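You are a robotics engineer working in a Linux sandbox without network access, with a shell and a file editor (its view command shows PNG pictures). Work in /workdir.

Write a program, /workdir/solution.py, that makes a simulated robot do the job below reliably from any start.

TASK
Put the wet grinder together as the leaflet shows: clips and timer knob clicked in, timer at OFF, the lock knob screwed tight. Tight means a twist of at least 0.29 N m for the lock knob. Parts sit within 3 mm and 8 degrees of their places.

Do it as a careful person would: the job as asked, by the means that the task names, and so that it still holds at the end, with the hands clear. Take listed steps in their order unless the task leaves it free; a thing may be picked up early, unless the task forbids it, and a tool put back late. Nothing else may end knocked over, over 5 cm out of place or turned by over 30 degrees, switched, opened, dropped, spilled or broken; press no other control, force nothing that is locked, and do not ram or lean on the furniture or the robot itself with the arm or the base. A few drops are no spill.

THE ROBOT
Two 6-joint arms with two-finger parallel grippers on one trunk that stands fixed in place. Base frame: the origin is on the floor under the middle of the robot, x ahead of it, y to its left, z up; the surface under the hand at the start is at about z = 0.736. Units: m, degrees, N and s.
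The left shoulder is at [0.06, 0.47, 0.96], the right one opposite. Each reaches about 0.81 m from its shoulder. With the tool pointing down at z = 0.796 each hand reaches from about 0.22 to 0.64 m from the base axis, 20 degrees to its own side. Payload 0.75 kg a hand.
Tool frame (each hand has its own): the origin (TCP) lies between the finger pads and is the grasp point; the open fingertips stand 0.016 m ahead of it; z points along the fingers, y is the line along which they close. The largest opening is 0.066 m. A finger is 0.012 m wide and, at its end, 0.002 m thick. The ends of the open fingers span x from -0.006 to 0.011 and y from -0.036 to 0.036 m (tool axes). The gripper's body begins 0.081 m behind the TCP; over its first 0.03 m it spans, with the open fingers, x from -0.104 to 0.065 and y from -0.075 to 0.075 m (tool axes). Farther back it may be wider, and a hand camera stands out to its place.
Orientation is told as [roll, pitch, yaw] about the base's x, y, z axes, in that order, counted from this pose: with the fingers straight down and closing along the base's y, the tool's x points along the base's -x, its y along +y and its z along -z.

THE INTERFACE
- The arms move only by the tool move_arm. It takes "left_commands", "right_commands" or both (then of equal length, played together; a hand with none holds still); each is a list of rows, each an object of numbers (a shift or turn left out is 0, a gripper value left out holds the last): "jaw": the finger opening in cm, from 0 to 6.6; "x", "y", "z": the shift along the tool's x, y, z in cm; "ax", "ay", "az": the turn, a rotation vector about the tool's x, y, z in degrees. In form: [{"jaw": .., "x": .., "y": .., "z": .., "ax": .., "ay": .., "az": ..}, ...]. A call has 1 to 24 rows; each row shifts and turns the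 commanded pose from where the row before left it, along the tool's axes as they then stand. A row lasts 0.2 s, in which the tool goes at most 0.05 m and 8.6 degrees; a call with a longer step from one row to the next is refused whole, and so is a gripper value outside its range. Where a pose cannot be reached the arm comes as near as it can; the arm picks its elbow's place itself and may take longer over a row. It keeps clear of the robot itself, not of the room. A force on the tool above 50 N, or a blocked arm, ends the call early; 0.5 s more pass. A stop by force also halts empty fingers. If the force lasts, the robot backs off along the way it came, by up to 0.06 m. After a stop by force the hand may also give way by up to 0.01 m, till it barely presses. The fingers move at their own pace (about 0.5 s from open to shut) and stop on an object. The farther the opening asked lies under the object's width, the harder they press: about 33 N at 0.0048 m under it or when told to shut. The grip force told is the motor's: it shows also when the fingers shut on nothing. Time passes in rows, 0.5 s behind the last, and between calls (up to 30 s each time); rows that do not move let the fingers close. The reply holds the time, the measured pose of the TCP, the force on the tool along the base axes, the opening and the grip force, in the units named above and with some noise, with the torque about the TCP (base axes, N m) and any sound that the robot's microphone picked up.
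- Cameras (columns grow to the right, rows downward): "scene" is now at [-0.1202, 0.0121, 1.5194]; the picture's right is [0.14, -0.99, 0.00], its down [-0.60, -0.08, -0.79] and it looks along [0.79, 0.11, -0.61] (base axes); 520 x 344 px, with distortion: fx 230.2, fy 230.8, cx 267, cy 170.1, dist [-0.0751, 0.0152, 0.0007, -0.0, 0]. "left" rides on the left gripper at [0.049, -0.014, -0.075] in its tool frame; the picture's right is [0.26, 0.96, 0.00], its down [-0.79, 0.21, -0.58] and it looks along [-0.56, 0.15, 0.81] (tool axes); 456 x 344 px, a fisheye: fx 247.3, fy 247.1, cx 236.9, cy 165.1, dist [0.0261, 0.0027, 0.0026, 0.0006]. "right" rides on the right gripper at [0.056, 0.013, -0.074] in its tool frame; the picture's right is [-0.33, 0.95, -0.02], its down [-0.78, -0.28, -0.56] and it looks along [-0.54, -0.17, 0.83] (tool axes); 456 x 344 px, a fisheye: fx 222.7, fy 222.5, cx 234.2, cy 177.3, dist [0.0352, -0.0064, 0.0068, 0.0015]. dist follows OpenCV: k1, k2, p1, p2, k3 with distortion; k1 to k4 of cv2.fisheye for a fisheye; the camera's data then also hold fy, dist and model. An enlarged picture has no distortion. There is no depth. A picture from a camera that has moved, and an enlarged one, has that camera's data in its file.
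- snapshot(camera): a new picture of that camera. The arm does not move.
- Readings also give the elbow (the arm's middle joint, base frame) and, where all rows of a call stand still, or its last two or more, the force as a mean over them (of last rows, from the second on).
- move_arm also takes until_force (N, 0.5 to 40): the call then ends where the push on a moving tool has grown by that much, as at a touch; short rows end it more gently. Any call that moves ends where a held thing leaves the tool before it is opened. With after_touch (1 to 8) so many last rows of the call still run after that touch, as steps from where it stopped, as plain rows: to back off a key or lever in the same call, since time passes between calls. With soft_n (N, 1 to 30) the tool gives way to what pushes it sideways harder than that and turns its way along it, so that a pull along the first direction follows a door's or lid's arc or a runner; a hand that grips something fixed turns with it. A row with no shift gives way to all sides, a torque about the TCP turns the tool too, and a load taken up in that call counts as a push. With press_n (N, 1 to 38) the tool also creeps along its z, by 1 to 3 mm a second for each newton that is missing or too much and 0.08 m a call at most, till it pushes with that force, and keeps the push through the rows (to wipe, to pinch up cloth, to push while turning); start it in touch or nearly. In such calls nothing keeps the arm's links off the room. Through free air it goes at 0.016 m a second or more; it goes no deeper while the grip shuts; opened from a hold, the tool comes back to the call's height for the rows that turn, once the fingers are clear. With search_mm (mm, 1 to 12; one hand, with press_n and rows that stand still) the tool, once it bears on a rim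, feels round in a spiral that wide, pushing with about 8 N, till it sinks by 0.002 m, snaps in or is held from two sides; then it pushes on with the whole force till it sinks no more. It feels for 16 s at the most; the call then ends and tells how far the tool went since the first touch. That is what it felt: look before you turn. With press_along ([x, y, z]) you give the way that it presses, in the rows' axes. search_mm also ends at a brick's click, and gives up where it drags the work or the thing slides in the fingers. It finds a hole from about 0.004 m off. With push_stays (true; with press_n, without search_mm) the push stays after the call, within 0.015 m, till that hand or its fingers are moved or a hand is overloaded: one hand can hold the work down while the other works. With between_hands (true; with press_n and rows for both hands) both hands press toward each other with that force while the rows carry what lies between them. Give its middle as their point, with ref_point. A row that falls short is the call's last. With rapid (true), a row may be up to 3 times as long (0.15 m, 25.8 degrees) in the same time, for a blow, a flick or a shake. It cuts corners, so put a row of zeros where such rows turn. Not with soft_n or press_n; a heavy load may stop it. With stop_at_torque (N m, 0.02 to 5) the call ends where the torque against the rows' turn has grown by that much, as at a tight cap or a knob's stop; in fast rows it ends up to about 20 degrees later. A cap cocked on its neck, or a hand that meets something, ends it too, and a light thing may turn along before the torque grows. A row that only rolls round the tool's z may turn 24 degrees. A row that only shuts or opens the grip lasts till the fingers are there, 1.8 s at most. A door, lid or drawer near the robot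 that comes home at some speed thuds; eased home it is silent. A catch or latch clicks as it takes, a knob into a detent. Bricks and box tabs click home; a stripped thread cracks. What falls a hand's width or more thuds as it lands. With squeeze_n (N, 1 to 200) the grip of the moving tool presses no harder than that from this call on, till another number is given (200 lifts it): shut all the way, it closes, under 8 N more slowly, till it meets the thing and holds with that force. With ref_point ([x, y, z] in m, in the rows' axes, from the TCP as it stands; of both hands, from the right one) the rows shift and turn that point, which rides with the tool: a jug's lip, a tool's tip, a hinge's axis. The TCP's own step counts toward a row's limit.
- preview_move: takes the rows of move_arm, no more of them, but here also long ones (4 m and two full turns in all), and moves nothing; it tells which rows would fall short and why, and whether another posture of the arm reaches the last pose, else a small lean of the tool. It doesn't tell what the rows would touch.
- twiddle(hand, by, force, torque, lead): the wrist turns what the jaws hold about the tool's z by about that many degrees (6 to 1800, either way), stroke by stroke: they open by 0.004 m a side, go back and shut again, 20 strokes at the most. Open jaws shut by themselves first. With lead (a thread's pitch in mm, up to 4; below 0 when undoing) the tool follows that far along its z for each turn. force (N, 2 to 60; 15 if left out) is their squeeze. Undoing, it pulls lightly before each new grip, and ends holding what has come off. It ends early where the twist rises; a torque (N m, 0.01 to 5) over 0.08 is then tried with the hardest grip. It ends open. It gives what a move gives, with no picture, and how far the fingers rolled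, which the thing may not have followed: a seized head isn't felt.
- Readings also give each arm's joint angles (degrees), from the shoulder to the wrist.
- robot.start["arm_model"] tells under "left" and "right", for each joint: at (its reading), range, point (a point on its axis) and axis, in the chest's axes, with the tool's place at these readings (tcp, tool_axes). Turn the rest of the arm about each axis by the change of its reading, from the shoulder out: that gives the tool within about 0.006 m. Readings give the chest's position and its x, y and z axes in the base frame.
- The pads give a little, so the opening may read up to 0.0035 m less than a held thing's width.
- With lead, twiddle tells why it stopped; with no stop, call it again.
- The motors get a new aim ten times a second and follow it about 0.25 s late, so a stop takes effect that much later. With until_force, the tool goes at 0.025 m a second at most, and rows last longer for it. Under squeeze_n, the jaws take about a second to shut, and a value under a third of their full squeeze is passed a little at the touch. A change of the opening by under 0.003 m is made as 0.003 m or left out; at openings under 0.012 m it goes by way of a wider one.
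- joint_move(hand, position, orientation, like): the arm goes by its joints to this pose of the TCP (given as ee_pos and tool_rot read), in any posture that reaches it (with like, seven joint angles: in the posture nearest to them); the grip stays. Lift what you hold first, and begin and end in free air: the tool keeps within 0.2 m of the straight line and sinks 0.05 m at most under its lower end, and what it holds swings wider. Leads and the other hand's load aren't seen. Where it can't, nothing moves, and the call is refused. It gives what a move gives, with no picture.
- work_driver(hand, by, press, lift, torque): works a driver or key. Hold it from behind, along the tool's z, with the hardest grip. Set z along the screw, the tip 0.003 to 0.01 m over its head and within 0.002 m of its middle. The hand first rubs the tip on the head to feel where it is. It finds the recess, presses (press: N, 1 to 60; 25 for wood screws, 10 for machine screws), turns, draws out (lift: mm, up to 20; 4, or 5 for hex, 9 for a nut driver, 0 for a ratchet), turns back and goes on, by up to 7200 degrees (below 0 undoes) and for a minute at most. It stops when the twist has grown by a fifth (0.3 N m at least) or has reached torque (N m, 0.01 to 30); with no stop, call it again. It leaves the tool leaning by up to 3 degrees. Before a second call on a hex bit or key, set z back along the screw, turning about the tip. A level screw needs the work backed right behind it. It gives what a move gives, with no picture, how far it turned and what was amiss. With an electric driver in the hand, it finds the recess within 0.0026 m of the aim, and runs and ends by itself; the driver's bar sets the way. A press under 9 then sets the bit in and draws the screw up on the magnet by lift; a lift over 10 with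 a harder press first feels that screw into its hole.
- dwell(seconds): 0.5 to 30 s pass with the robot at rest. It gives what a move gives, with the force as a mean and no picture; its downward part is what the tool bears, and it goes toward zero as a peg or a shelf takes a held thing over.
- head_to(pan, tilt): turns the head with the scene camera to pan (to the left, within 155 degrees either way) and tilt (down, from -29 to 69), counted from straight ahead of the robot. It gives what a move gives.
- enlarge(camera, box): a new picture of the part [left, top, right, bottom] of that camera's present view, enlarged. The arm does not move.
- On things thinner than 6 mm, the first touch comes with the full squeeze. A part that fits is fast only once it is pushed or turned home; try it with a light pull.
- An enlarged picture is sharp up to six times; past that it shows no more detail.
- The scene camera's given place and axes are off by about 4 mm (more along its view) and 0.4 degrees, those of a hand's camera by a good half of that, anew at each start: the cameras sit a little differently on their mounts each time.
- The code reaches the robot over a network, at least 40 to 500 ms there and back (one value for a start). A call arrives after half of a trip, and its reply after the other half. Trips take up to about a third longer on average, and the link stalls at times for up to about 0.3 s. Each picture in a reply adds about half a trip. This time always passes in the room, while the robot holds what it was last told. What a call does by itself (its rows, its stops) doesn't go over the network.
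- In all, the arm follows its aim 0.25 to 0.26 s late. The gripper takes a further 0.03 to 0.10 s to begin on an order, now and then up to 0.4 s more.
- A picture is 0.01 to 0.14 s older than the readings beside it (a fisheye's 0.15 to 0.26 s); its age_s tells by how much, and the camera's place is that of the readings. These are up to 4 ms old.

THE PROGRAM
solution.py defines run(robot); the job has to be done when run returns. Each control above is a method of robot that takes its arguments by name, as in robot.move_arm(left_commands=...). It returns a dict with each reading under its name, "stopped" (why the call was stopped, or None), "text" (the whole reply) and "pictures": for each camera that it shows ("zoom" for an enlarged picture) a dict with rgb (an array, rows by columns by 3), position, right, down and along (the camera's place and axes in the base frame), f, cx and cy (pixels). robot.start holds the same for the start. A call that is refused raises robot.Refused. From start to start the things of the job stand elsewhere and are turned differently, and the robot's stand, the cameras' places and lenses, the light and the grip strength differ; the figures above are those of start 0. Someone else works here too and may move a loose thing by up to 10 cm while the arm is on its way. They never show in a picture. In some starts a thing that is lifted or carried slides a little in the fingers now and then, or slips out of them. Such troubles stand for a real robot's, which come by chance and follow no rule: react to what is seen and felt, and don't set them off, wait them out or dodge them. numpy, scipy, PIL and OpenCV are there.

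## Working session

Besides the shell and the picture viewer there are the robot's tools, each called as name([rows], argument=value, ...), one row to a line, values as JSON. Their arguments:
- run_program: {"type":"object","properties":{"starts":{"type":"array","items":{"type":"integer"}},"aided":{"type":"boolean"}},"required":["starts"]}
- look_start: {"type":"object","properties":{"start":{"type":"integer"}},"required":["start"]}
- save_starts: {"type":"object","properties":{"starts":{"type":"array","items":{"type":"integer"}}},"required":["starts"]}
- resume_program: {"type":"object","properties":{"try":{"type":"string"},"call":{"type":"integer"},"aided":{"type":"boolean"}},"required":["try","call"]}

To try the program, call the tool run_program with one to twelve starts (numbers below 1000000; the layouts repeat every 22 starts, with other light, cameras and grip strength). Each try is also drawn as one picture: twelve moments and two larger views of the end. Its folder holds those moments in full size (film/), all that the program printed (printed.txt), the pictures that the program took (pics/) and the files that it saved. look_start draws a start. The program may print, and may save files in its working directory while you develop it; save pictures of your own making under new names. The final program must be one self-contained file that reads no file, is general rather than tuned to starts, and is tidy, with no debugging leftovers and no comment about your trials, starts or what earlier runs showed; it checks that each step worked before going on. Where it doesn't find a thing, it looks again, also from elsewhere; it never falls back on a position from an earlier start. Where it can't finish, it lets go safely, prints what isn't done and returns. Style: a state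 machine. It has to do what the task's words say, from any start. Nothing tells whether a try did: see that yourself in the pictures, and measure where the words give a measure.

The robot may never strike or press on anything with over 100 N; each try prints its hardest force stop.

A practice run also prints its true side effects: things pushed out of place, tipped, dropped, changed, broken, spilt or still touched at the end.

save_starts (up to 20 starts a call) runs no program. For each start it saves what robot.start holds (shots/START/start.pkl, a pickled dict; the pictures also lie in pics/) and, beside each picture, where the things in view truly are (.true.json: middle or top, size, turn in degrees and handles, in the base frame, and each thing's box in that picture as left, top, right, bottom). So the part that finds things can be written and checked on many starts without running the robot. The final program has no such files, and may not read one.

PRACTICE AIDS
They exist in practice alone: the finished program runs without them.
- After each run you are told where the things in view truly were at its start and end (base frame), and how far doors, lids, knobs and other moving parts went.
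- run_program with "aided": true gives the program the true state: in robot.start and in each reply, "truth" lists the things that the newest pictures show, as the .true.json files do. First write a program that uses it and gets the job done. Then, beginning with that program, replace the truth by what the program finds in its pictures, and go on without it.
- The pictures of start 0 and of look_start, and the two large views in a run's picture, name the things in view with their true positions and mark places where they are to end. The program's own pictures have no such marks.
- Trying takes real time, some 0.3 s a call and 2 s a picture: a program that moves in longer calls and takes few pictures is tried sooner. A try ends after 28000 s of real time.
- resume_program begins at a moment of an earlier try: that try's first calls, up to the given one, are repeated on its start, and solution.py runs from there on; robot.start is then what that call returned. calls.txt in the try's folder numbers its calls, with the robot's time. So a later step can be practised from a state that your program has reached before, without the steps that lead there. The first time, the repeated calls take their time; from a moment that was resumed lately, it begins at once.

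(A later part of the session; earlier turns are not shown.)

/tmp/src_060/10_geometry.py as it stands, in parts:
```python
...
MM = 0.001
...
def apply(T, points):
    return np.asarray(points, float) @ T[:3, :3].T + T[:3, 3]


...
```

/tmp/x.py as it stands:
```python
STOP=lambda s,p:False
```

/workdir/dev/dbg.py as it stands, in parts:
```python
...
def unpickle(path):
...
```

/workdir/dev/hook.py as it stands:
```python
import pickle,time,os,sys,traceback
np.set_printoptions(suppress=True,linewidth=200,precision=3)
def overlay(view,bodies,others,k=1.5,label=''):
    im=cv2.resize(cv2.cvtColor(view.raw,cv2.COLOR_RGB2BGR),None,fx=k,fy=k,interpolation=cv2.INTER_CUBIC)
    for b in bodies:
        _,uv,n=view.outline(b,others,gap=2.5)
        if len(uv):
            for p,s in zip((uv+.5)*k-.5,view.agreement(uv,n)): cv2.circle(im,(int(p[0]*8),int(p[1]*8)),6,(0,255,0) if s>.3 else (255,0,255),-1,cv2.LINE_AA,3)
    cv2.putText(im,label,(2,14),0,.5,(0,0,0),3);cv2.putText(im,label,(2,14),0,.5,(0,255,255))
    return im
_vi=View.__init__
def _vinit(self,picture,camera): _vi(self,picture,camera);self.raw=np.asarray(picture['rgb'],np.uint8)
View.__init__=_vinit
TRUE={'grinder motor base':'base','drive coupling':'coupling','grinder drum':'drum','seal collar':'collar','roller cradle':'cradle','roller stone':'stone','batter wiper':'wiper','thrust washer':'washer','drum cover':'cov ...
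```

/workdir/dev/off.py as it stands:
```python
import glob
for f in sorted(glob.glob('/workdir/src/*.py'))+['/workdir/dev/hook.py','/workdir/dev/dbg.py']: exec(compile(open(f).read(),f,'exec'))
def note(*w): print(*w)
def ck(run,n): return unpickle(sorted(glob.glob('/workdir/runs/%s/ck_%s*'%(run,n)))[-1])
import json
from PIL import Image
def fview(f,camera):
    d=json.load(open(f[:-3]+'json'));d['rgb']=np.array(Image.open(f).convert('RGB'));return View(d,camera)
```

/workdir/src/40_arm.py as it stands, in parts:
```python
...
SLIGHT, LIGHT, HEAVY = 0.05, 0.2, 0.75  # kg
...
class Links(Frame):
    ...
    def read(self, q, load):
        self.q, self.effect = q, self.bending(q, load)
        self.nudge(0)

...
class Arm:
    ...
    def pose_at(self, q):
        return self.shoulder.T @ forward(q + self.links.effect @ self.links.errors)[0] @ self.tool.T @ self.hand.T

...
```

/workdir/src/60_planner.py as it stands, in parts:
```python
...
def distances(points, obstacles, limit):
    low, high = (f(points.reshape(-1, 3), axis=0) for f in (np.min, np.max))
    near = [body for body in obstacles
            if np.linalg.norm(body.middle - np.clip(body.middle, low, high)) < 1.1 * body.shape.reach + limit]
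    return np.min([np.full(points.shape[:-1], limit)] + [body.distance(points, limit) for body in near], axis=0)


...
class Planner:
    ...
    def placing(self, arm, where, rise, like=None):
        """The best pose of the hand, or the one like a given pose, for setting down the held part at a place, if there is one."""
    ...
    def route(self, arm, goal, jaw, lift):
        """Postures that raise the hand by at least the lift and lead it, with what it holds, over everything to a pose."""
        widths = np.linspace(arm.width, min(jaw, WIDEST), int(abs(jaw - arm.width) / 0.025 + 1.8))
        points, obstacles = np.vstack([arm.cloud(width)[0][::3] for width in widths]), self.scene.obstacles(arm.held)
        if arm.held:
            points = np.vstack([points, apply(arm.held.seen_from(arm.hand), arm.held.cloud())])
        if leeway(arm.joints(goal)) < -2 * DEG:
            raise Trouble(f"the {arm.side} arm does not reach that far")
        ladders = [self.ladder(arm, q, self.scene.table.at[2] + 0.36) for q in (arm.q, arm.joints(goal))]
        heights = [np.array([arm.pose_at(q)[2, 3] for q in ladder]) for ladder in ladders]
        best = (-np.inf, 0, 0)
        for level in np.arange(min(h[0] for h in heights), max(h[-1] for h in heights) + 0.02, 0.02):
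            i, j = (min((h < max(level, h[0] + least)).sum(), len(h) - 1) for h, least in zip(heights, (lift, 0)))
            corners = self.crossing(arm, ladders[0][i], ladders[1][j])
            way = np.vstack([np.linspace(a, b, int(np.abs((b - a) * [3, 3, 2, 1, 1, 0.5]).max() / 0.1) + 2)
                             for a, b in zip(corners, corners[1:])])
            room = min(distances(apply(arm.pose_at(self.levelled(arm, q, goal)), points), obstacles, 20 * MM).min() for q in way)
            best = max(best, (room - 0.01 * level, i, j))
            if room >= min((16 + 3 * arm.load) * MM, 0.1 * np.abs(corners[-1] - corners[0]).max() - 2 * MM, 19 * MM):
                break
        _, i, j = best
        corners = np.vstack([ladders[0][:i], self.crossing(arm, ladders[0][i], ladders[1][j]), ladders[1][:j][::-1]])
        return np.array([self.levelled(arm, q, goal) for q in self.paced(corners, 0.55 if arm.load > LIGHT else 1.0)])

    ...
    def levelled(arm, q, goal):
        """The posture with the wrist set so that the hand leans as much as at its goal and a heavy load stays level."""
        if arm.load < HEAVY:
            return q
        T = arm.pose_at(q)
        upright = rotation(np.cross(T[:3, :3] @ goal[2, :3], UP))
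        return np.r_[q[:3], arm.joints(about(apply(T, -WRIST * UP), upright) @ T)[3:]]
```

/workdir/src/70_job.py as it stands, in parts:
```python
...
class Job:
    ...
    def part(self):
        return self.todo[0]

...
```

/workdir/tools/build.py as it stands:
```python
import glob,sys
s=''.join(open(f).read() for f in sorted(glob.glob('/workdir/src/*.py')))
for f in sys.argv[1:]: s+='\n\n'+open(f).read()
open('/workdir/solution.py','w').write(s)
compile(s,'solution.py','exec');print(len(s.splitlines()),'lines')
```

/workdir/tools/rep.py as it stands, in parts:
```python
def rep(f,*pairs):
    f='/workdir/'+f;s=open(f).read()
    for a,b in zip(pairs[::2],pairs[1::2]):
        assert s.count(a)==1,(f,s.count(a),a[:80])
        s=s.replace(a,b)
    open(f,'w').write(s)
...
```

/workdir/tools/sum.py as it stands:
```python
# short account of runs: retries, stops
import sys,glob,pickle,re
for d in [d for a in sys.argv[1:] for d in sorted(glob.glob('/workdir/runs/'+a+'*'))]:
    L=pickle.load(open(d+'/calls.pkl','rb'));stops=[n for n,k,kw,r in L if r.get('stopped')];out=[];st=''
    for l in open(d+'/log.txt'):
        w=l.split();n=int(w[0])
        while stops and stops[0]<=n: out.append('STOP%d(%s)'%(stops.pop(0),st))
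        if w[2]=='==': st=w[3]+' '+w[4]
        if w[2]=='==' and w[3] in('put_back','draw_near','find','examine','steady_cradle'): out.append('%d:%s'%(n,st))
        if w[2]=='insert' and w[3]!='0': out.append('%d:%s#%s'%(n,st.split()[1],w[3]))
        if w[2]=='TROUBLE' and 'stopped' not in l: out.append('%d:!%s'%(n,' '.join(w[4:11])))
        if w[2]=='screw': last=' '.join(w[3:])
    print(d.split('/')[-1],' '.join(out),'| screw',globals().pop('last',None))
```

```bash
cd /workdir && cat > /tmp/e.py <<'EOF'
from rep import rep
rep('src/60_planner.py','''            room = min(distances(apply(arm.pose_at(self.levelled(arm, q, goal)), points), obstacles, 20 * MM).min() for q in way)
            best = max(best, (room - 0.01 * level, i, j))
            if room >= min((16 + 3 * arm.load) * MM, 0.1 * np.abs(corners[-1] - corners[0]).max() - 2 * MM, 19 * MM):
''','''            need = (30 if len(corners) > 2 and arm.load < LIGHT else 17 + 1.5 * arm.load) * MM  # a quick, stretched arm sinks
            room = min(distances(apply(arm.pose_at(self.levelled(arm, q, goal)), points), obstacles, need).min() for q in way)
            best = max(best, (room - need - 0.01 * level, i, j))
            if room >= min(need, 0.1 * np.abs(corners[-1] - corners[0]).max() - 2 * MM):
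''')
EOF
PYTHONPATH=tools python /tmp/e.py; grep -n "def distance" -A12 src/10_geometry.py src/30_vision.py src/20_models.py | head -90; cat dev/sim.py
```

```text
src/10_geometry.py:109:    def distance(self, points):
src/10_geometry.py-110-        return (points @ self.planes[:, :3].T + self.planes[:, 3]).max(-1)
src/10_geometry.py-111-
src/10_geometry.py-112-    def hides(self, points, eye):
src/10_geometry.py-113-        start = points @ self.planes[:, :3].T + self.planes[:, 3]
src/10_geometry.py-114-        rise = self.planes[:, :3] @ eye + self.planes[:, 3] - start
src/10_geometry.py-115-        t = -start / np.where(np.abs(rise) < 1e-12, 1e-12, rise)
src/10_geometry.py-116-        return np.where(rise < 0, t, 0).max(1) < np.where(rise >= 0, t, 1).min(1)
src/10_geometry.py-117-
src/10_geometry.py-118-    def edges(self):
src/10_geometry.py-119-        """Rows of point, direction and the normals of the two faces that meet there."""
src/10_geometry.py-120-        rows = []
src/10_geometry.py-121-        for i, face in enumerate(self.hull.simplices):
--
src/10_geometry.py:157:    def distance(self, points):
src/10_geometry.py-158-        x, y, z = np.moveaxis(apply(self.local, points), -1, 0)
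src/10_geometry.py-159-        r = np.hypot(x, y)
src/10_geometry.py-160-        d = np.maximum((r - self.radius(z)) / np.hypot(1, self.slope), np.maximum(self.z0 - z, z - self.z1))
src/10_geometry.py-161-        d = np.maximum(d, r - max(self.r0, self.r1))
src/10_geometry.py-162-        return np.maximum(d, self.bore - r) if self.bore else d
src/10_geometry.py-163-
src/10_geometry.py-164-    def hides(self, points, eye):
src/10_geometry.py-165-        p = apply(self.local, points)
src/10_geometry.py-166-        d = apply(self.local, eye) - p
src/10_geometry.py-167-        dz = np.where(np.abs(d[:, 2]) < 1e-9, 1e-9, d[:, 2])
src/10_geometry.py-168-        ta, tb = (self.z0 - p[:, 2]) / dz, (self.z1 - p[:, 2]) / dz
src/10_geometry.py-169-        lo, hi = np.maximum(np.minimum(ta, tb), 0), np.minimum(np.maximum(ta, tb), 1)
--
src/10_geometry.py:240:    def distance(self, points):
src/10_geometry.py-241-        return np.min([s.distance(points) for s in self.solids], axis=0)
src/10_geometry.py-242-
src/10_geometry.py-243-    def hides(self, points, eye):
src/10_geometry.py-244-        hidden = np.zeros(len(points), bool)
src/10_geometry.py-245-        near = np.linalg.norm(np.cross(unit(points - eye), self.middle - eye), axis=1) < self.reach
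src/10_geometry.py-246-        if near.any():
src/10_geometry.py-247-            hidden[near] = np.any([s.hides(points[near], eye) for s in self.solids], axis=0)
src/10_geometry.py-248-        return hidden
src/10_geometry.py-249-
src/10_geometry.py-250-    def outline(self, eye, every):
src/10_geometry.py-251-        """Points, directions and slightly lifted points of the edges that face the eye."""
src/10_geometry.py-252-        p, n1, n2 = self.lines[:, :3], self.lines[:, 6:9], self.lines[:, 9:]
--
src/30_vision.py:58:    def distance(self, points, limit):
src/30_vision.py-59-        """Signed distances of points from the body, up to a limit."""
src/30_vision.py-60-        local = self.local(points)
src/30_vision.py-61-        near = (np.abs(local - self.shape.middle) < self.shape.half + limit).all(-1)
src/30_vision.py-62-        distance = np.full(near.shape, limit)
src/30_vision.py-63-        if near.any():
src/30_vision.py-64-            distance[near] = np.minimum(self.shape.distance(local[near]) * self.scale, limit)
src/30_vision.py-65-        return distance
src/30_vision.py-66-
src/30_vision.py-67-    def hides(self, points, eye):
src/30_vision.py-68-        return self.shape.hides(self.local(points), self.local(eye))
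src/30_vision.py-69-
src/30_vision.py-70-
# offline plan of the whole job: python dev/sim.py START.. ; parts are teleported
import sys
exec(open('/workdir/dev/off.py').read())
def note(*w): pass
def ready(s):
    run='042' if s<12 else '056' if s<17 else '057'
    J=unpickle(sorted(glob.glob('/workdir/runs/%s_start%d/ck_*pull_base*'%(run,s)))[0]);S=J.scene;J.planner.fouling={}
    for p in S.parts: p.found=p in J.belief.slots;p.mass=p.kind.mass
    S.map_table(fview(sorted(glob.glob('/workdir/runs/%s_start%d/pics/*zoom.png'%(run,s)))[0],S.head.camera)) if setattr(S,'palette',S.head.palette) is None else 0
    sh=J.planner.base_shift(0)
    if sh is not None: S.base.T=shifted(S.base.T,sh)
    return J
def sim(J,until=None):
    S=J.scene;out=[];n=0
    while J.todo and J.part.name!=until:
        p=J.part;t=time.process_time();n+=1
        if n>60: break
        try: st=J.choose()
        except Trouble as e: st=None;out.append('\n  !!%s'%p.name)
        t=time.process_time()-t
        if st==J.find:
            p.found=True;p.seat=Frame(p.sized(p.kind.seats)[0],S.named(p.kind.on)[0]);out.append('?'+p.name)
        elif st==J.turn_cradle:
            try: pl=J.planner.stroke(S.cradle,J.spin,J.arm);out.append('turn%s%.0f'%(pl.arm.side[0],pl.spin/DEG));a=pl.spin
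            except Trouble: out.append('!!turn');a=J.spin
            S.cradle.T=S.cradle.T@pose(R=rot_z(a));continue
        elif st==J.examine and J.setbacks<8:
            J.setbacks+=3;out.append('EXAM%.0f'%J.plan.cost);continue
        elif st:
            J.setbacks=0;pl=J.plan;J.arm=pl.arm
            out.append('%s:%s%.1f/%.0f%s%s'%(p.name[:4],pl.arm.side[0],pl.cost,180-tilt_of(p.world@pl.grip)/DEG,'>' if pl.stopover is not None else '','(%.0fs)'%t if t>4 else ''))
            if pl.stopover is not None: p.parent=S.table;p.T=inverse(S.table.world)@pl.stopover;continue
        p.parent,p.T=p.seat.parent,p.seat.T;J.todo.pop(0);p.done=True;J.rounds=0
    return ' '.join(out)
if __name__=='__main__' and len(sys.argv)>1:
    for s in map(int,sys.argv[1:]):
        J=ready(s);print(s,'D',[round(float(np.linalg.norm((J.scene.base.at-a.root[:3,3])[:2])),3) for a in J.arms],sim(J),flush=True)
```

```bash
cd /workdir && python tools/build.py dev/hook.py dev/dbg.py /tmp/x.py; rm -rf /tmp/src_065; cp -r src /tmp/src_065; cat > /tmp/t.py <<'EOF'
exec(open('/workdir/dev/off.py').read())
for f in sorted(glob.glob('/workdir/runs/060_start52/ck_*align*'))+sorted(glob.glob('/workdir/runs/060_start59/ck_*align*')):
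    J=unpickle(f);arm,part=J.arm,J.part
    print(f[-25:],J.planner.placing(arm,part.seat.world,0) is not None,J.planner.placing(arm,part.seat.world,0,J.bearing) is not None,end='; ')
EOF
python /tmp/t.py; df -h /workdir | tail -1
```

```text
2799 lines
ck_053_align_coupling.pkl True True; t52/ck_081_align_drum.pkl True True; 2/ck_104_align_collar.pkl True True; 2/ck_120_align_cradle.pkl True True; 2/ck_138_align_cradle.pkl True True; 52/ck_174_align_stone.pkl True True; 52/ck_210_align_stone.pkl True True; t52/ck_244_align_clip.pkl True True; t52/ck_281_align_clip.pkl True True; t52/ck_301_align_clip.pkl True True; t52/ck_345_align_clip.pkl True True; t52/ck_366_align_clip.pkl True True; t52/ck_440_align_clip.pkl True True; 52/ck_466_align_wiper.pkl True True; 52/ck_503_align_wiper.pkl True True; 2/ck_539_align_sleeve.pkl True True; 2/ck_558_align_washer.pkl True True; t52/ck_577_align_lock.pkl True True; t52/ck_586_align_lock.pkl True True; 52/ck_701_align_cover.pkl True True; 52/ck_722_align_timer.pkl True True; ck_060_align_coupling.pkl True True; t59/ck_087_align_drum.pkl True True; 9/ck_110_align_collar.pkl True True; 9/ck_131_align_cradle.pkl True True; 59/ck_166_align_stone.pkl True True; 59/ck_202_align_stone.pkl True True; t59/ck_249_align_clip.pkl True True; t59/ck_296_align_clip.pkl True True; 59/ck_326_align_wiper.pkl True True; 59/ck_359_align_wiper.pkl True True; 9/ck_382_align_sleeve.pkl True True; 9/ck_400_align_washer.pkl True True; t59/ck_416_align_lock.pkl True True; 59/ck_531_align_cover.pkl True True; 59/ck_550_align_timer.pkl True True; /dev/vda        252G   11G   71G  13% /
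```

run_program(starts=[66,67,70,71,72,73])

```text
start 66: the program ran to its end; ended at 1289 s after 585 calls; force stops 0; side effects: none; picture: runs/065_start66/film.png
truly, at the start (base frame, m): grinder motor base middle [0.596, 0.03, 0.845], turned -89.0 degrees; drive coupling middle [0.418, -0.153, 0.751], turned 49.0 degrees; grinder drum middle [0.5, 0.331, 0.791], turned 11.0 degrees; seal collar middle [0.384, -0.247, 0.75], turned -4.0 degrees; roller cradle middle [0.687, -0.236, 0.778], turned 76.0 degrees; roller stone middle [0.563, -0.152, 0.774], turned -42.0 degrees; batter wiper middle [0.704, -0.355, 0.767], turned 80.0 degrees; roller stone middle [0.557, -0.284, 0.773], turned 85.0 degrees; batter wiper middle [0.514, -0.353, 0.767], turned 113.0 degrees; thrust washer middle [0.4, -0.288, 0.75], turned -83.0 degrees; drum cover middle [0.767, 0.286, 0.759], turned -15.0 degrees; axle clip middle [0.44, -0.21, 0.75], turned 93.0 degrees; axle clip middle [0.478, -0.256, 0.75], turned -153.0 degrees; lock knob middle [0.419, -0.365, 0.76], turned -104.0 degrees; timer knob middle [0.45, -0.307, 0.758], turned 152.0 degrees; parts board middle [0.558, -0.279, 0.743], turned -93.0 degrees
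truly, at the end (base frame, m): grinder motor base middle [0.413, 0.008, 0.845], turned -93.0 degrees; grinder drum middle [0.435, 0.007, 0.875], turned -15.0 degrees; seal collar middle [0.435, 0.007, 0.883], turned -19.0 degrees; roller cradle middle [0.435, 0.007, 0.883], turned -93.0 degrees; roller stone middle [0.438, 0.053, 0.871], turned -93.0 degrees; batter wiper middle [0.373, 0.01, 0.88], turned 87.0 degrees; roller stone middle [0.433, -0.038, 0.871], turned 87.0 degrees; batter wiper middle [0.498, 0.003, 0.88], turned -93.0 degrees; pressure sleeve middle [0.435, 0.007, 0.925], turned 126.0 degrees; thrust washer middle [0.435, 0.007, 0.939], turned -95.0 degrees; drum cover middle [0.435, 0.006, 0.925], turned -109.0 degrees; axle clip middle [0.439, 0.08, 0.89], turned -94.0 degrees; axle clip middle [0.431, -0.067, 0.89], turned 87.0 degrees; lock knob middle [0.435, 0.007, 0.957], turned -30.0 degrees; timer knob middle [0.31, -0.05, 0.833], turned -92.0 degrees
The grinder is put together.
left: []

start 67: the program ran to its end; ended at 1190 s after 607 calls; force stops 1, the hardest at 50 N; side effects: none; picture: runs/065_start67/film.png
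truly, at the start (base frame, m): grinder motor base middle [0.552, 0.001, 0.847], turned 101.0 degrees; drive coupling middle [0.389, -0.302, 0.754], turned -85.0 degrees; grinder drum middle [0.405, 0.322, 0.793], turned 167.0 degrees; seal collar middle [0.489, -0.312, 0.753], turned 4.0 degrees; roller cradle middle [0.688, -0.251, 0.78], turned -126.0 degrees; roller stone middle [0.552, -0.254, 0.776], turned -76.0 degrees; batter wiper middle [0.709, -0.368, 0.769], turned 136.0 degrees; roller stone middle [0.573, -0.351, 0.775], turned 104.0 degrees; batter wiper middle [0.587, -0.411, 0.769], turned 87.0 degrees; thrust washer middle [0.439, -0.411, 0.752], turned 4.0 degrees; drum cover middle [0.682, 0.271, 0.761], turned 150.0 degrees; axle clip middle [0.443, -0.353, 0.753], turned -46.0 degrees; axle clip middle [0.545, -0.443, 0.753], turned 51.0 degrees; lock knob middle [0.438, -0.49, 0.762], turned 125.0 degrees; timer knob middle [0.508, -0.374, 0.76], turned 121.0 degrees; parts board middle [0.572, -0.347, 0.745], turned -76.0 degrees
truly, at the end (base frame, m): grinder motor base middle [0.443, 0.001, 0.847], turned 101.0 degrees; grinder drum middle [0.423, -0.003, 0.877], turned 152.0 degrees; seal collar middle [0.422, -0.004, 0.886], turned 18.0 degrees; roller cradle middle [0.422, -0.003, 0.885], turned -77.0 degrees; roller stone middle [0.411, 0.042, 0.873], turned -77.0 degrees; batter wiper middle [0.483, 0.011, 0.882], turned -77.0 degrees; roller stone middle [0.432, -0.048, 0.874], turned -77.0 degrees; batter wiper middle [0.361, -0.018, 0.882], turned 104.0 degrees; pressure sleeve middle [0.422, -0.003, 0.927], turned 149.0 degrees; thrust washer middle [0.422, -0.003, 0.941], turned 94.0 degrees; drum cover middle [0.423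, -0.003, 0.928], turned 123.0 degrees; axle clip middle [0.405, 0.069, 0.892], turned -77.0 degrees; axle clip middle [0.439, -0.075, 0.892], turned 104.0 degrees; lock knob middle [0.422, -0.003, 0.96], turned -20.0 degrees; timer knob middle [0.529, 0.084, 0.835], turned 103.0 degrees
the left arm was stopped: stopped in row 8 (left hand): the force on the tool passed its limit at 50 N (the readings are from after the stop); the commanded pose is now the measured one
The grinder is put together.
left: []

start 70: the program ran to its end; ended at 1122 s after 549 calls; force stops 0; side effects: none; picture: runs/065_start70/film.png
truly, at the start (base frame, m): grinder motor base middle [0.493, 0.037, 0.844], turned -83.0 degrees; drive coupling middle [0.333, -0.192, 0.75], turned 93.0 degrees; grinder drum middle [0.396, 0.334, 0.788], turned 142.0 degrees; seal collar middle [0.449, -0.215, 0.75], turned 175.0 degrees; roller cradle middle [0.636, -0.195, 0.777], turned -54.0 degrees; roller stone middle [0.51, -0.176, 0.773], turned -80.0 degrees; batter wiper middle [0.627, -0.323, 0.766], turned 101.0 degrees; roller stone middle [0.525, -0.279, 0.772], turned 100.0 degrees; batter wiper middle [0.544, -0.372, 0.766], turned 122.0 degrees; thrust washer middle [0.378, -0.326, 0.749], turned -137.0 degrees; drum cover middle [0.696, 0.332, 0.756], turned 132.0 degrees; axle clip middle [0.425, -0.17, 0.756], turned -25.0 degrees; axle clip middle [0.356, -0.256, 0.75], turned -77.0 degrees; lock knob middle [0.405, -0.382, 0.759], turned -122.0 degrees; timer knob middle [0.442, -0.337, 0.757], turned 168.0 degrees; parts board middle [0.512, 0.323, 0.739], turned -89.0 degrees
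truly, at the end (base frame, m): grinder motor base middle [0.407, 0.006, 0.844], turned -86.0 degrees; grinder drum middle [0.429, 0.007, 0.874], turned 151.0 degrees; seal collar middle [0.429, 0.007, 0.882], turned -118.0 degrees; roller cradle middle [0.429, 0.007, 0.882], turned 92.0 degrees; roller stone middle [0.428, 0.054, 0.87], turned 92.0 degrees; batter wiper middle [0.366, 0.006, 0.879], turned 90.0 degrees; roller stone middle [0.431, -0.039, 0.87], turned 93.0 degrees; batter wiper middle [0.492, 0.009, 0.879], turned -88.0 degrees; pressure sleeve middle [0.429, 0.007, 0.924], turned 173.0 degrees; thrust washer middle [0.429, 0.007, 0.938], turned -53.0 degrees; drum cover middle [0.429, 0.006, 0.924], turned 88.0 degrees; axle clip middle [0.431, -0.067, 0.889], turned 92.0 degrees; axle clip middle [0.427, 0.082, 0.889], turned -90.0 degrees; lock knob middle [0.429, 0.007, 0.957], turned 10.0 degrees; timer knob middle [0.312, -0.067, 0.831], turned -84.0 degrees; parts board middle [0.512, 0.323, 0.739], turned -89.0 degrees
the stone is not where it was
The grinder is put together.
left: []

start 71: the program ran to its end; ended at 1022 s after 482 calls; force stops 0; side effects: none; picture: runs/065_start71/film.png
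truly, at the start (base frame, m): grinder motor base middle [0.476, 0.059, 0.849], turned -82.0 degrees; drive coupling middle [0.325, -0.155, 0.761], turned 99.0 degrees; grinder drum middle [0.365, 0.288, 0.797], turned 142.0 degrees; seal collar middle [0.382, -0.225, 0.76], turned 6.0 degrees; roller cradle middle [0.589, -0.176, 0.786], turned 85.0 degrees; roller stone middle [0.485, -0.153, 0.782], turned 97.0 degrees; batter wiper middle [0.631, -0.323, 0.776], turned -105.0 degrees; roller stone middle [0.501, -0.276, 0.782], turned 109.0 degrees; batter wiper middle [0.477, -0.361, 0.776], turned 105.0 degrees; thrust washer middle [0.352, -0.321, 0.759], turned 130.0 degrees; drum cover middle [0.645, 0.331, 0.767], turned 97.0 degrees; axle clip middle [0.419, -0.195, 0.76], turned 138.0 degrees; axle clip middle [0.383, -0.145, 0.76], turned 11.0 degrees; lock knob middle [0.375, -0.377, 0.769], turned -115.0 degrees; timer knob middle [0.407, -0.316, 0.767], turned 57.0 degrees; parts board middle [0.457, 0.318, 0.749], turned -83.0 degrees
truly, at the end (base frame, m): grinder motor base middle [0.377, 0.03, 0.849], turned -87.0 degrees; grinder drum middle [0.397, 0.031, 0.877], turned 133.0 degrees; roller cradle middle [0.397, 0.031, 0.885], turned 94.0 degrees; roller stone middle [0.394, 0.073, 0.874], turned 94.0 degrees; batter wiper middle [0.457, 0.034, 0.882], turned -87.0 degrees; roller stone middle [0.399, -0.011, 0.874], turned 93.0 degrees; batter wiper middle [0.337, 0.027, 0.882], turned 93.0 degrees; pressure sleeve middle [0.398, 0.031, 0.925], turned 19.0 degrees; thrust washer middle [0.398, 0.03, 0.939], turned -148.0 degrees; drum cover middle [0.398, 0.03, 0.926], turned 59.0 degrees; axle clip middle [0.402, -0.04, 0.892],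 turned 94.0 degrees; axle clip middle [0.393, 0.102, 0.892], turned -87.0 degrees; lock knob middle [0.397, 0.031, 0.956], turned -37.0 degrees; timer knob middle [0.284, -0.037, 0.837], turned -88.0 degrees; parts board middle [0.457, 0.318, 0.749], turned -83.0 degrees
the coupling is not where it was
The grinder is put together.
left: []

start 72: the program ran to its end; ended at 1107 s after 582 calls; force stops 0; side effects: none; picture: runs/065_start72/film.png
truly, at the start (base frame, m): grinder motor base middle [0.469, 0.034, 0.851], turned -97.0 degrees; drive coupling middle [0.359, -0.156, 0.76], turned -79.0 degrees; grinder drum middle [0.37, 0.333, 0.797], turned -3.0 degrees; seal collar middle [0.354, -0.204, 0.759], turned -84.0 degrees; roller cradle middle [0.626, -0.222, 0.786], turned 87.0 degrees; roller stone middle [0.516, -0.18, 0.781], turned 85.0 degrees; batter wiper middle [0.591, -0.354, 0.775], turned -31.0 degrees; roller stone middle [0.512, -0.263, 0.782], turned 73.0 degrees; batter wiper middle [0.514, -0.352, 0.775], turned -151.0 degrees; pressure sleeve middle [0.52, 0.407, 0.763], turned -145.0 degrees; thrust washer middle [0.353, -0.278, 0.759], turned -29.0 degrees; drum cover middle [0.617, 0.298, 0.765], turned 138.0 degrees; axle clip middle [0.437, -0.161, 0.759], turned -45.0 degrees; axle clip middle [0.442, -0.289, 0.759], turned -41.0 degrees; lock knob middle [0.344, -0.393, 0.768], turned -172.0 degrees; timer knob middle [0.414, -0.326, 0.766], turned -5.0 degrees
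truly, at the end (base frame, m): grinder motor base middle [0.401, 0.019, 0.851], turned -100.0 degrees; grinder drum middle [0.422, 0.015, 0.879], turned -12.0 degrees; roller cradle middle [0.422, 0.016, 0.888], turned -101.0 degrees; roller stone middle [0.43, 0.06, 0.876], turned -101.0 degrees; batter wiper middle [0.362, 0.028, 0.885], turned 78.0 degrees; roller stone middle [0.414, -0.028, 0.876], turned -101.0 degrees; batter wiper middle [0.482, 0.004, 0.885], turned -101.0 degrees; pressure sleeve middle [0.422, 0.016, 0.928], turned 169.0 degrees; thrust washer middle [0.422, 0.016, 0.942], turned 49.0 degrees; drum cover middle [0.422, 0.015, 0.929], turned 112.0 degrees; axle clip middle [0.435, 0.087, 0.894], turned -99.0 degrees; axle clip middle [0.409, -0.055, 0.894], turned 84.0 degrees; lock knob middle [0.422, 0.016, 0.96], turned -66.0 degrees; timer knob middle [0.294, -0.026, 0.838], turned -98.0 degrees; parts board middle [0.51, 0.322, 0.748], turned -90.0 degrees
The grinder is put together.
left: []

start 73: the program ran to its end; ended at 1177 s after 687 calls; force stops 0; side effects: none; picture: runs/065_start73/film.png
truly, at the start (base frame, m): grinder motor base middle [0.574, 0.039, 0.842], turned 86.0 degrees; drive coupling middle [0.418, -0.191, 0.752], turned 61.0 degrees; grinder drum middle [0.397, 0.275, 0.79], turned 10.0 degrees; seal collar middle [0.416, -0.269, 0.751], turned 128.0 degrees; roller cradle middle [0.681, -0.268, 0.777], turned -81.0 degrees; roller stone middle [0.569, -0.224, 0.774], turned 89.0 degrees; batter wiper middle [0.676, -0.412, 0.767], turned 173.0 degrees; roller stone middle [0.555, -0.31, 0.773], turned 82.0 degrees; batter wiper middle [0.481, -0.332, 0.767], turned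 49.0 degrees; pressure sleeve middle [0.529, 0.416, 0.756], turned -174.0 degrees; thrust washer middle [0.389, -0.3, 0.751], turned -71.0 degrees; drum cover middle [0.629, 0.339, 0.759], turned -143.0 degrees; axle clip middle [0.485, -0.211, 0.758], turned 34.0 degrees; axle clip middle [0.454, -0.224, 0.751], turned 52.0 degrees; lock knob middle [0.401, -0.381, 0.76], turned 76.0 degrees; timer knob middle [0.447, -0.352, 0.758], turned -13.0 degrees
truly, at the end (base frame, m): grinder motor base middle [0.452, 0.001, 0.842], turned 86.0 degrees; grinder drum middle [0.432, 0.003, 0.87], turned -50.0 degrees; seal collar middle [0.432, 0.003, 0.878], turned 171.0 degrees; roller cradle middle [0.432, 0.003, 0.878], turned -131.0 degrees; roller stone middle [0.461, 0.037, 0.867], turned 50.0 degrees; batter wiper middle [0.457, -0.05, 0.869], turned -153.0 degrees; roller stone middle [0.403, -0.031, 0.867], turned 49.0 degrees; batter wiper middle [0.374, 0.017, 0.869], turned 82.0 degrees; pressure sleeve middle [0.529, 0.416, 0.756], turned -174.0 degrees; thrust washer middle [0.389, -0.299, 0.751], turned -71.0 degrees; drum cover middle [0.629, 0.339, 0.759], turned -143.0 degrees; axle clip middle [0.386, -0.05, 0.884], turned 49.0 degrees; axle clip middle [0.478, 0.057, 0.885], turned -130.0 degrees; lock knob middle [0.402, -0.381, 0.76], turned 75.0 degrees; timer knob middle [0.447, -0.352, 0.758], turned -13.0 degrees; parts board middle [0.522, 0.323, 0.742], turned -76.0 degrees
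the wiper lies another way
the wiper is not where it was
the wiper does not go into its place
the wiper is not to be seen
the wiper is not to be seen
the wiper is not to be seen
the wiper is not to be seen
the wiper is not to be seen
the wiper is not to be seen
the wiper is not to be seen
the wiper is not to be seen
Not put on: wiper, wiper, sleeve, washer, lock knob, cover, timer knob
left: ['wiper']
```

```bash
cd /workdir && python tools/sum.py 065; grep -n "" runs/065_start73/log.txt | cut -d: -f2- | awk '/== choose wiper/{f=1} f' | grep -v "^.* look [0-9]* base:[0-9./]* crad:[0-9./]* $" | cut -c1-170 | head -120
```

```text
065_start66 531:draw_near cover | screw -40.0 0.9 0.34 30.4 -0.451
065_start67 STOP87(align drum) 158:stone#1 305:steady_cradle clip 313:steady_cradle clip | screw -40.0 0.78 0.28 30.4 0.244
065_start70 144:!stone is not where it was 148:find stone | screw -40.0 0.75 0.3 30.4 0.017
065_start71 50:!coupling is not where it was 54:find coupling | screw -40.0 0.525 0.255 30.4 0.239
065_start72 282:steady_cradle clip | screw -40.0 0.519 0.341 39.5 0.099
065_start73 185:stone#1 270:wiper#1 272:wiper#2 274:wiper#3 303:!wiper lies another way 323:!wiper is not where it was 328:find wiper 347:wiper#1 349:wiper#2 351:wiper#3 353:wiper#4 355:wiper#5 357:wiper#6 358:!wiper does not go into its place 365:wiper#1 367:wiper#2 369:wiper#3 371:wiper#4 373:wiper#5 375:wiper#6 383:find wiper 418:!wiper is not to be seen 422:find wiper 455:!wiper is not to be seen 459:find wiper 496:!wiper is not to be seen 500:find wiper 531:!wiper is not to be seen 535:find wiper 569:!wiper is not to be seen 573:find wiper 609:!wiper is not to be seen 613:find wiper 645:!wiper is not to be seen 649:find wiper 683:!wiper is not to be seen | screw None
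257 479s == choose wiper cpu 94 mem 484
257 479s plan wiper right 3.0 30.3 False 0.0
257 479s == pick wiper cpu 97 mem 484
259 488s   look 1 wipe:0.83/231 
261 491s at grip [-1.1, 0.3, -0.7]
262 492s width 14.8 15.6
263 493s == carry wiper cpu 97 mem 484
264 499s == align wiper cpu 97 mem 484
265 499s   look 8 base:0.53/106 crad:0.79/245 wipe:0.76/214 cove:0.04/12 
265 499s align [-1.2, 1.1, -37.5, -0.4, 0.8, 0.0] [-0.417, 0.052, -0.519, 0.296, -0.507, -0.067]
267 501s   look 6 base:0.66/81 crad:0.75/571 wipe:0.79/214 
267 501s align [0.0, 0.7, -1.3, 0.1, 0.1, -0.2] [-0.343, 0.061, -0.758, 0.161, -0.572, -0.119]
267 501s == insert wiper cpu 99 mem 484
268 504s insert 0 [1.2, 3.3, 8.6] [10.0, 8.6, 17.8]
270 507s insert 1 [-0.4, 1.8, 8.5] [1.2, 2.4, 15.6]
272 509s insert 2 [1.1, 2.9, 8.3] [3.5, 3.5, 15.1]
274 512s insert 3 [0.4, -2.5, -8.0] [-4.6, -5.0, 3.2]
275 514s insert 0 [0.3, -0.9, -1.1] [2.4, 1.2, 8.3]
275 514s == release wiper cpu 99 mem 484
279 517s   look 6 base:0.63/68 crad:0.13/503 ston:0.11/102 ston:-0.00/102 wipe:0.53/197 
279 517s   look 6 base:0.75/69 crad:0.12/519 ston:0.10/104 ston:-0.05/80 wipe:0.80/247 
279 517s seated wiper True [1.1, -1.0, -0.7, -9.0, 4.2, 0.2]
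279 517s == choose wiper cpu 101 mem 484
279 517s plan wiper left 2.1 36.3 False 0.0
279 517s == pick wiper cpu 104 mem 484
283 531s   look 7 base:0.34/96 crad:0.30/146 ston:0.14/88 ston:0.08/133 clip:0.04/60 wipe:0.61/97 
285 534s at grip [0.1, 0.7, -1.0]
286 535s width 18.3 19.3
287 537s == carry wiper cpu 105 mem 484
288 540s == align wiper cpu 105 mem 484
289 540s   look 7 base:0.43/65 crad:0.25/44 ston:0.19/129 clip:0.13/38 wipe:0.61/158 
289 540s align [-1.8, -0.1, -35.1, 0.6, 0.8, 0.2] [-0.7, -0.0, 1.4, 0.4, -1.0, -0.1]
291 542s   look 7 base:0.55/90 crad:0.29/354 ston:0.30/76 ston:0.04/157 clip:0.05/62 wipe:0.49/55 
291 542s align [-1.6, -1.3, 1.2, -0.6, -0.2, -0.8] [-0.6, -0.1, 1.5, 0.4, -0.5, 0.6]
293 544s == insert wiper cpu 106 mem 484
294 546s insert 0 [-0.9, 1.7, -7.4] [1.3, -2.1, 5.8]
295 548s insert 0 [-1.2, -0.7, -0.0] [-1.7, -1.6, 11.0]
295 548s == release wiper cpu 106 mem 484
299 551s   look 8 base:0.40/93 crad:0.30/199 ston:0.16/96 ston:0.00/156 clip:0.06/59 clip:-0.10/19 wipe:0.21/22 
299 551s   look 8 base:0.38/94 crad:0.32/193 ston:0.18/90 ston:-0.03/153 clip:-0.00/59 clip:0.12/15 wipe:-0.08/45 
301 554s   look 7 base:0.46/69 crad:0.32/54 ston:0.19/141 clip:0.20/51 wipe:0.28/43 
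301 554s   look 7 base:0.46/69 crad:0.34/53 ston:0.19/141 clip:0.20/51 wipe:0.30/44 
301 554s seated wiper True [2.7, -1.8, -0.0, -0.0, 0.1, 11.7]
301 554s == choose wiper cpu 109 mem 484
301 554s plan wiper left 3.9 29.1 False 0.0
301 554s == pick wiper cpu 113 mem 484
303 564s   look 8 base:0.37/103 crad:0.28/291 ston:0.14/88 ston:0.13/216 clip:0.04/60 wipe:0.04/153 
303 564s   look 8 base:0.38/103 crad:0.27/302 ston:0.14/88 ston:0.12/217 clip:0.04/60 wipe:0.66/93 
303 564s TROUBLE the wiper lies another way
303 564s == recover wiper cpu 115 mem 484
307 572s   look 7 base:0.81/162 crad:0.23/208 ston:0.21/87 ston:0.33/107 clip:0.05/19 clip:0.23/25 
307 572s == choose wiper cpu 117 mem 484
307 572s plan wiper right 5.4 17.7 False 15.0
307 572s == turn_cradle wiper cpu 120 mem 484
307 572s stroke left 15.0 15.0 15.0
309 582s   look 8 base:0.26/68 crad:0.67/791 wipe:0.09/90 
313 587s at grip [0.4, 1.2, -3.5]
314 588s width 23.0 24.3
318 593s   look 13 base:0.30/69 crad:0.66/783 wipe:0.05/105 wipe:0.38/57 
318 593s turned 7.6
318 593s == choose wiper cpu 122 mem 484
318 593s plan wiper right 5.4 14.2 False 0.0
318 593s == pick wiper cpu 126 mem 484
323 610s   look 8 base:0.61/150 crad:0.54/583 wipe:0.08/204 
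323 610s   look 8 base:0.61/150 crad:0.54/583 wipe:0.06/247 
323 610s TROUBLE the wiper is not where it was
323 610s == recover wiper cpu 129 mem 484
328 622s   look 7 base:0.83/160 crad:0.60/258 ston:0.38/109 
328 622s == choose wiper cpu 130 mem 484
328 622s == find wiper cpu 130 mem 484
329 622s   look 7 base:0.82/160 crad:0.60/257 ston:0.37/109 
331 622s   look 1 wipe:0.08/107 
331 622s in seat wiper 0.081 0.006 0.101
333 622s == choose wiper cpu 134 mem 484
333 622s plan wiper right 0.248 10.0 False 0.0
333 622s == pick wiper cpu 137 mem 484
335 635s   look 4 wipe:0.87/189 
336 636s at grip [-0.9, -0.7, 0.9]
337 637s width 18.3 19.2
338 639s == carry wiper cpu 137 mem 484
339 645s == align wiper cpu 138 mem 484
340 645s   look 13 base:0.58/68 crad:0.68/298 ston:0.37/134 wipe:0.68/512 wipe:-0.02/79 
340 645s align [-0.0, -0.9, -34.5, -1.6, -0.6, 0.8] [-0.1, -0.1, -0.3, -0.6, 1.2, 0.5]
342 648s   look 11 base:0.68/100 crad:0.67/490 wipe:0.64/492 wipe:-0.01/79 
342 648s align [1.2, 0.6, -1.3, 0.1, 0.3, -0.3] [-0.2, -0.1, -0.2, -0.5, 1.1, 0.3]
344 652s == insert wiper cpu 141 mem 484
345 654s insert 0 [0.2, 0.3, 6.7] [7.3, 14.3, 21.4]
347 656s insert 1 [-1.4, 0.4, 6.5] [6.1, 15.0, 21.2]
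349 659s insert 2 [-0.1, 2.9, 6.1] [8.2, 16.3, 21.6]
351 662s insert 3 [1.8, 0.2, 6.4] [9.9, 17.3, 19.4]
353 665s insert 4 [-1.2, 1.9, 6.0] [9.4, 14.9, 20.3]
355 667s insert 5 [1.7, 2.6, 6.1] [8.5, 14.9, 19.4]
357 670s insert 6 [-0.6, 0.1, 6.0] [8.4, 15.4, 18.8]
358 672s TROUBLE the wiper does not go into its place
358 672s == recover wiper cpu 141 mem 484
359 672s   look 7 base:0.71/160 crad:0.25/152 ston:0.02/77 ston:0.14/81 clip:-0.17/28 clip:0.25/32 
359 672s == align wiper cpu 142 mem 484
360 672s   look 11 base:0.63/100 crad:0.65/528 ston:0.28/141 ston:0.34/93 wipe:0.65/502 wipe:0.01/79 
360 672s align [3.2, 11.8, -0.4, 0.0, -0.7, -20.8] [-0.1, -0.1, -0.3, -0.3, 1.6, 0.4]
362 676s   look 12 base:0.71/103 crad:0.73/477 ston:0.14/120 wipe:0.68/512 wipe:0.08/21 
362 676s align [0.594, 0.322, -0.401, -0.097, -0.212, 0.183] [-0.1, -0.0, -0.3, -0.5, 1.2, 0.4]
362 676s == insert wiper cpu 144 mem 484
363 680s insert 0 [0.0, 0.3, 6.7] [0.3, 3.4, 13.9]
365 682s insert 1 [-0.2, 0.2, 6.5] [9.9, 20.7, 21.1]
367 685s insert 2 [0.5, 3.3, 6.4] [10.9, 20.8, 20.9]
369 688s insert 3 [1.6, 0.2, 6.4] [9.1, 16.9, 19.7]
371 691s insert 4 [-2.1, 2.0, 6.3] [-5.5, -6.2, 12.9]
373 694s insert 5 [0.9, 2.0, 6.5] [4.0, 7.8, 16.4]
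375 697s insert 6 [-2.9, -2.5, -8.1] [-9.7, -17.5, -1.8]
376 698s insert 0 [0.7, 0.5, -2.2] [-16.6, -25.4, -0.5]
376 698s == release wiper cpu 145 mem 484
380 702s   look 13 base:0.59/108 crad:0.12/477 ston:0.15/134 ston:0.17/171 clip:0.15/25 clip:-0.23/17 wipe:0.14/279 wipe:-0.17/31 
380 702s   look 13 base:0.61/108 crad:0.27/552 ston:0.15/168 ston:0.36/129 clip:0.00/0 clip:0.25/46 wipe:-0.04/207 wipe:-0.17/31 
383 707s   look 13 base:0.64/83 crad:0.11/515 ston:0.22/174 ston:0.11/231 clip:0.16/43 clip:-0.00/31 wipe:0.25/160 wipe:-0.04/47 
383 707s   look 13 base:0.64/83 crad:0.11/550 ston:0.19/177 ston:0.12/232 clip:0.11/43 clip:-0.03/34 wipe:0.48/121 wipe:-0.04/47 
383 707s seated wiper False [-0.9, 3.1, 1.1, 19.6, 1.3, 7.4]
383 707s == choose wiper cpu 149 mem 484
383 707s == find wiper cpu 149 mem 484
386 715s   look 7 base:0.84/161 crad:0.12/245 ston:0.12/92 ston:0.16/114 clip:0.04/22 clip:-0.03/28 
388 715s   look 1 wipe:0.08/181 
```

```bash
cd /workdir && R=runs/065_start73; python tools/mont.py /tmp/m.jpg 2 1.0 $R/v267.jpg $R/v279.jpg $R/v342.jpg $R/v362.jpg; sed -n '/def wiper_shape/,/^def [a-z_]*(/p;/def cradle_shape/,/^def [a-z_]*(/p' src/20_models.py; sed -n '/^def catalogue/,$p' src/20_models.py; grep -h -B3 "insert [1-9]" runs/0{56,57,58,60,65}*/log.txt | grep -c . ; python tools/sum.py 056 057 058 060 | grep -o "^[^ ]*\|[0-9]*:wiper#[0-9]" | tr '\n' ' '
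```

```text
def cradle_shape():
    solids = [box(-14.5, 14.5, -14.5, 14.5, 38, 43.5), Round(43.5, 63, 12.6, bore=6.2)]
    for s in (-1, 1):
        y = s * 45.2
        solids += [box(-76, 76, s * 30.2, s * 35.2, 0, 6.9), box(-11.6, 11.6, s * 35.2, s * 55.8, 0, 6.9),
                   loft((6.9, -5.8, 5.8, y - 3.9, y + 3.9), (30.6, -5.8, 5.8, y - 3.9, y + 3.9),
                        (32.3, -5.1, 5.1, y - 3.1, y + 3.1))]
        for x0, x1, top in ((s * 70.3, s * 76, 37.8), (s * 14.5, s * 20.2, 43.5)):
            prong = [(5.4, 6.9), (5.4, top - 4), (6.6, top), (13.5, top), (18.9, 6.9)]
            solids += [box(x0, x1, -30.2, 30.2, 0, 6.9), box(x0, x1, -5.4, 5.4, 6.9, 12.8)]
            solids += [Block([(x, t * y, z) for x in (x0, x1) for y, z in prong]) for t in (-1, 1)]
    return Shape(*solids)


def stone_shape():
def wiper_shape():
    return Shape(box(-8.1, -4.1, -10, 10, 0, 42.1), box(4.1, 8.1, -10, 10, 0, 42.1),
                 box(-4.1, 4.1, -10, -6.1, 0, 42.1), box(-4.1, 4.1, 6.1, 10, 0, 42.1),
                 box(8.1, 42, -1.7, 1.7, 0, 33.9), box(8.1, 24, -7.5, 7.5, 0, 2.5))


def lock_shape():
def catalogue():
    """The kinds of parts in the order of the leaflet."""
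    sideways = [rot_x(np.pi / 2), rot_x(-np.pi / 2)]
    return [
        Kind("base", base_shape(), "white", turns(1), 
             [h for a in range(0, 360, 15) for h in holds((0, 0, BASE_TOP + 18), 11.2, 70, across=a, depth=14)], mass=2.5),
        ring("coupling", "dark", 25.6, 11.5, BASE_TOP, 8.0),
        Kind("drum", drum_shape(), "grey", turns(36), holds((0, 0, 41), 23.8, 40, 2.5, depth=10), "base",
             [place(0, 0, 93.3)], SHAFT_TIP - 93.3, mass=1.4),
        ring("collar", "blue", 11.5, 9.5, 141, 7.5),
        Kind("cradle", cradle_shape(), "white", turns(2),
             [h for a in range(0, 180, 10) for h in holds((0, 0, 55), 25.2, 50, across=a, depth=7)], "base",
             [place(0, 0, 114.1, 90)], SHAFT_TIP - 150.5, mass=0.1),
        Kind("stone", stone_shape(), "grey", [a @ b for a in turns(2) for b in turns(90, rot_x)],
             holds((0, 0, 0), 55.8, 27, 3, depth=7), "cradle", [place(44.2, 0, 20), place(-44.2, 0, 20, 180)], 29,
             slack=10, mass=0.42),
        Kind("clip", clip_shape(), "yellow", turns(2), clip_holds(), "cradle",
             [place(73, 0, 26.4), place(-73, 0, 26.4, 180)], 12, [ACROSS, rot_x(np.pi)], proud=4.5),
        Kind("wiper", wiper_shape(), "green", turns(1), wiper_holds(), "cradle",
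             [place(0, 45.2, 6.9, 90), place(0, -45.2, 6.9, -90)], 26, sideways + [rot_y(-np.pi / 2)], 10),
        ring("sleeve", "grey", 10.5, 19.2, 177.3, 12, [ACROSS], tint=0.18),
        ring("washer", "yellow", 16.2, 8.6, 196.5, 7.2),
        Kind("lock knob", lock_shape(), "dark", turns(36), holds((0, 0, 20), 39.2, 45, depth=7), "base",
             [place(0, 0, 205.1)], SHAFT_TIP - 205.1, proud=9),
        Kind("cover", cover_shape(), "white", turns(36), holds((0, 0, 18.5), 54.3, 50, depth=7), "base",
             [place(0, 0, 175)], 48, mass=0.1, tint=0.3),
        Kind("timer knob", timer_shape(), "red", turns(1),
             [h for a in (0, 180) for h in holds((0, 0, 19), 10.6, 60, across=a)]
             + [h for a in (90, 270) for h in holds((0, 0, 19), 31, 60, across=a, cost=0.5)], "base",
             [place(STUB[0], STUB[1], BASE_TOP + 2.4)], 7, proud=4.5, berth=12),
    ]
164
056_start12 056_start13 056_start14 339:wiper#1 341:wiper#2 056_start15 056_start16 057_start17 057_start18 057_start19 281:wiper#1 283:wiper#2 285:wiper#3 287:wiper#4 289:wiper#5 291:wiper#6 057_start20 057_start21 058_start37 058_start40 058_start42 060_start46 060_start47 060_start52 060_start59 060_start64 
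```

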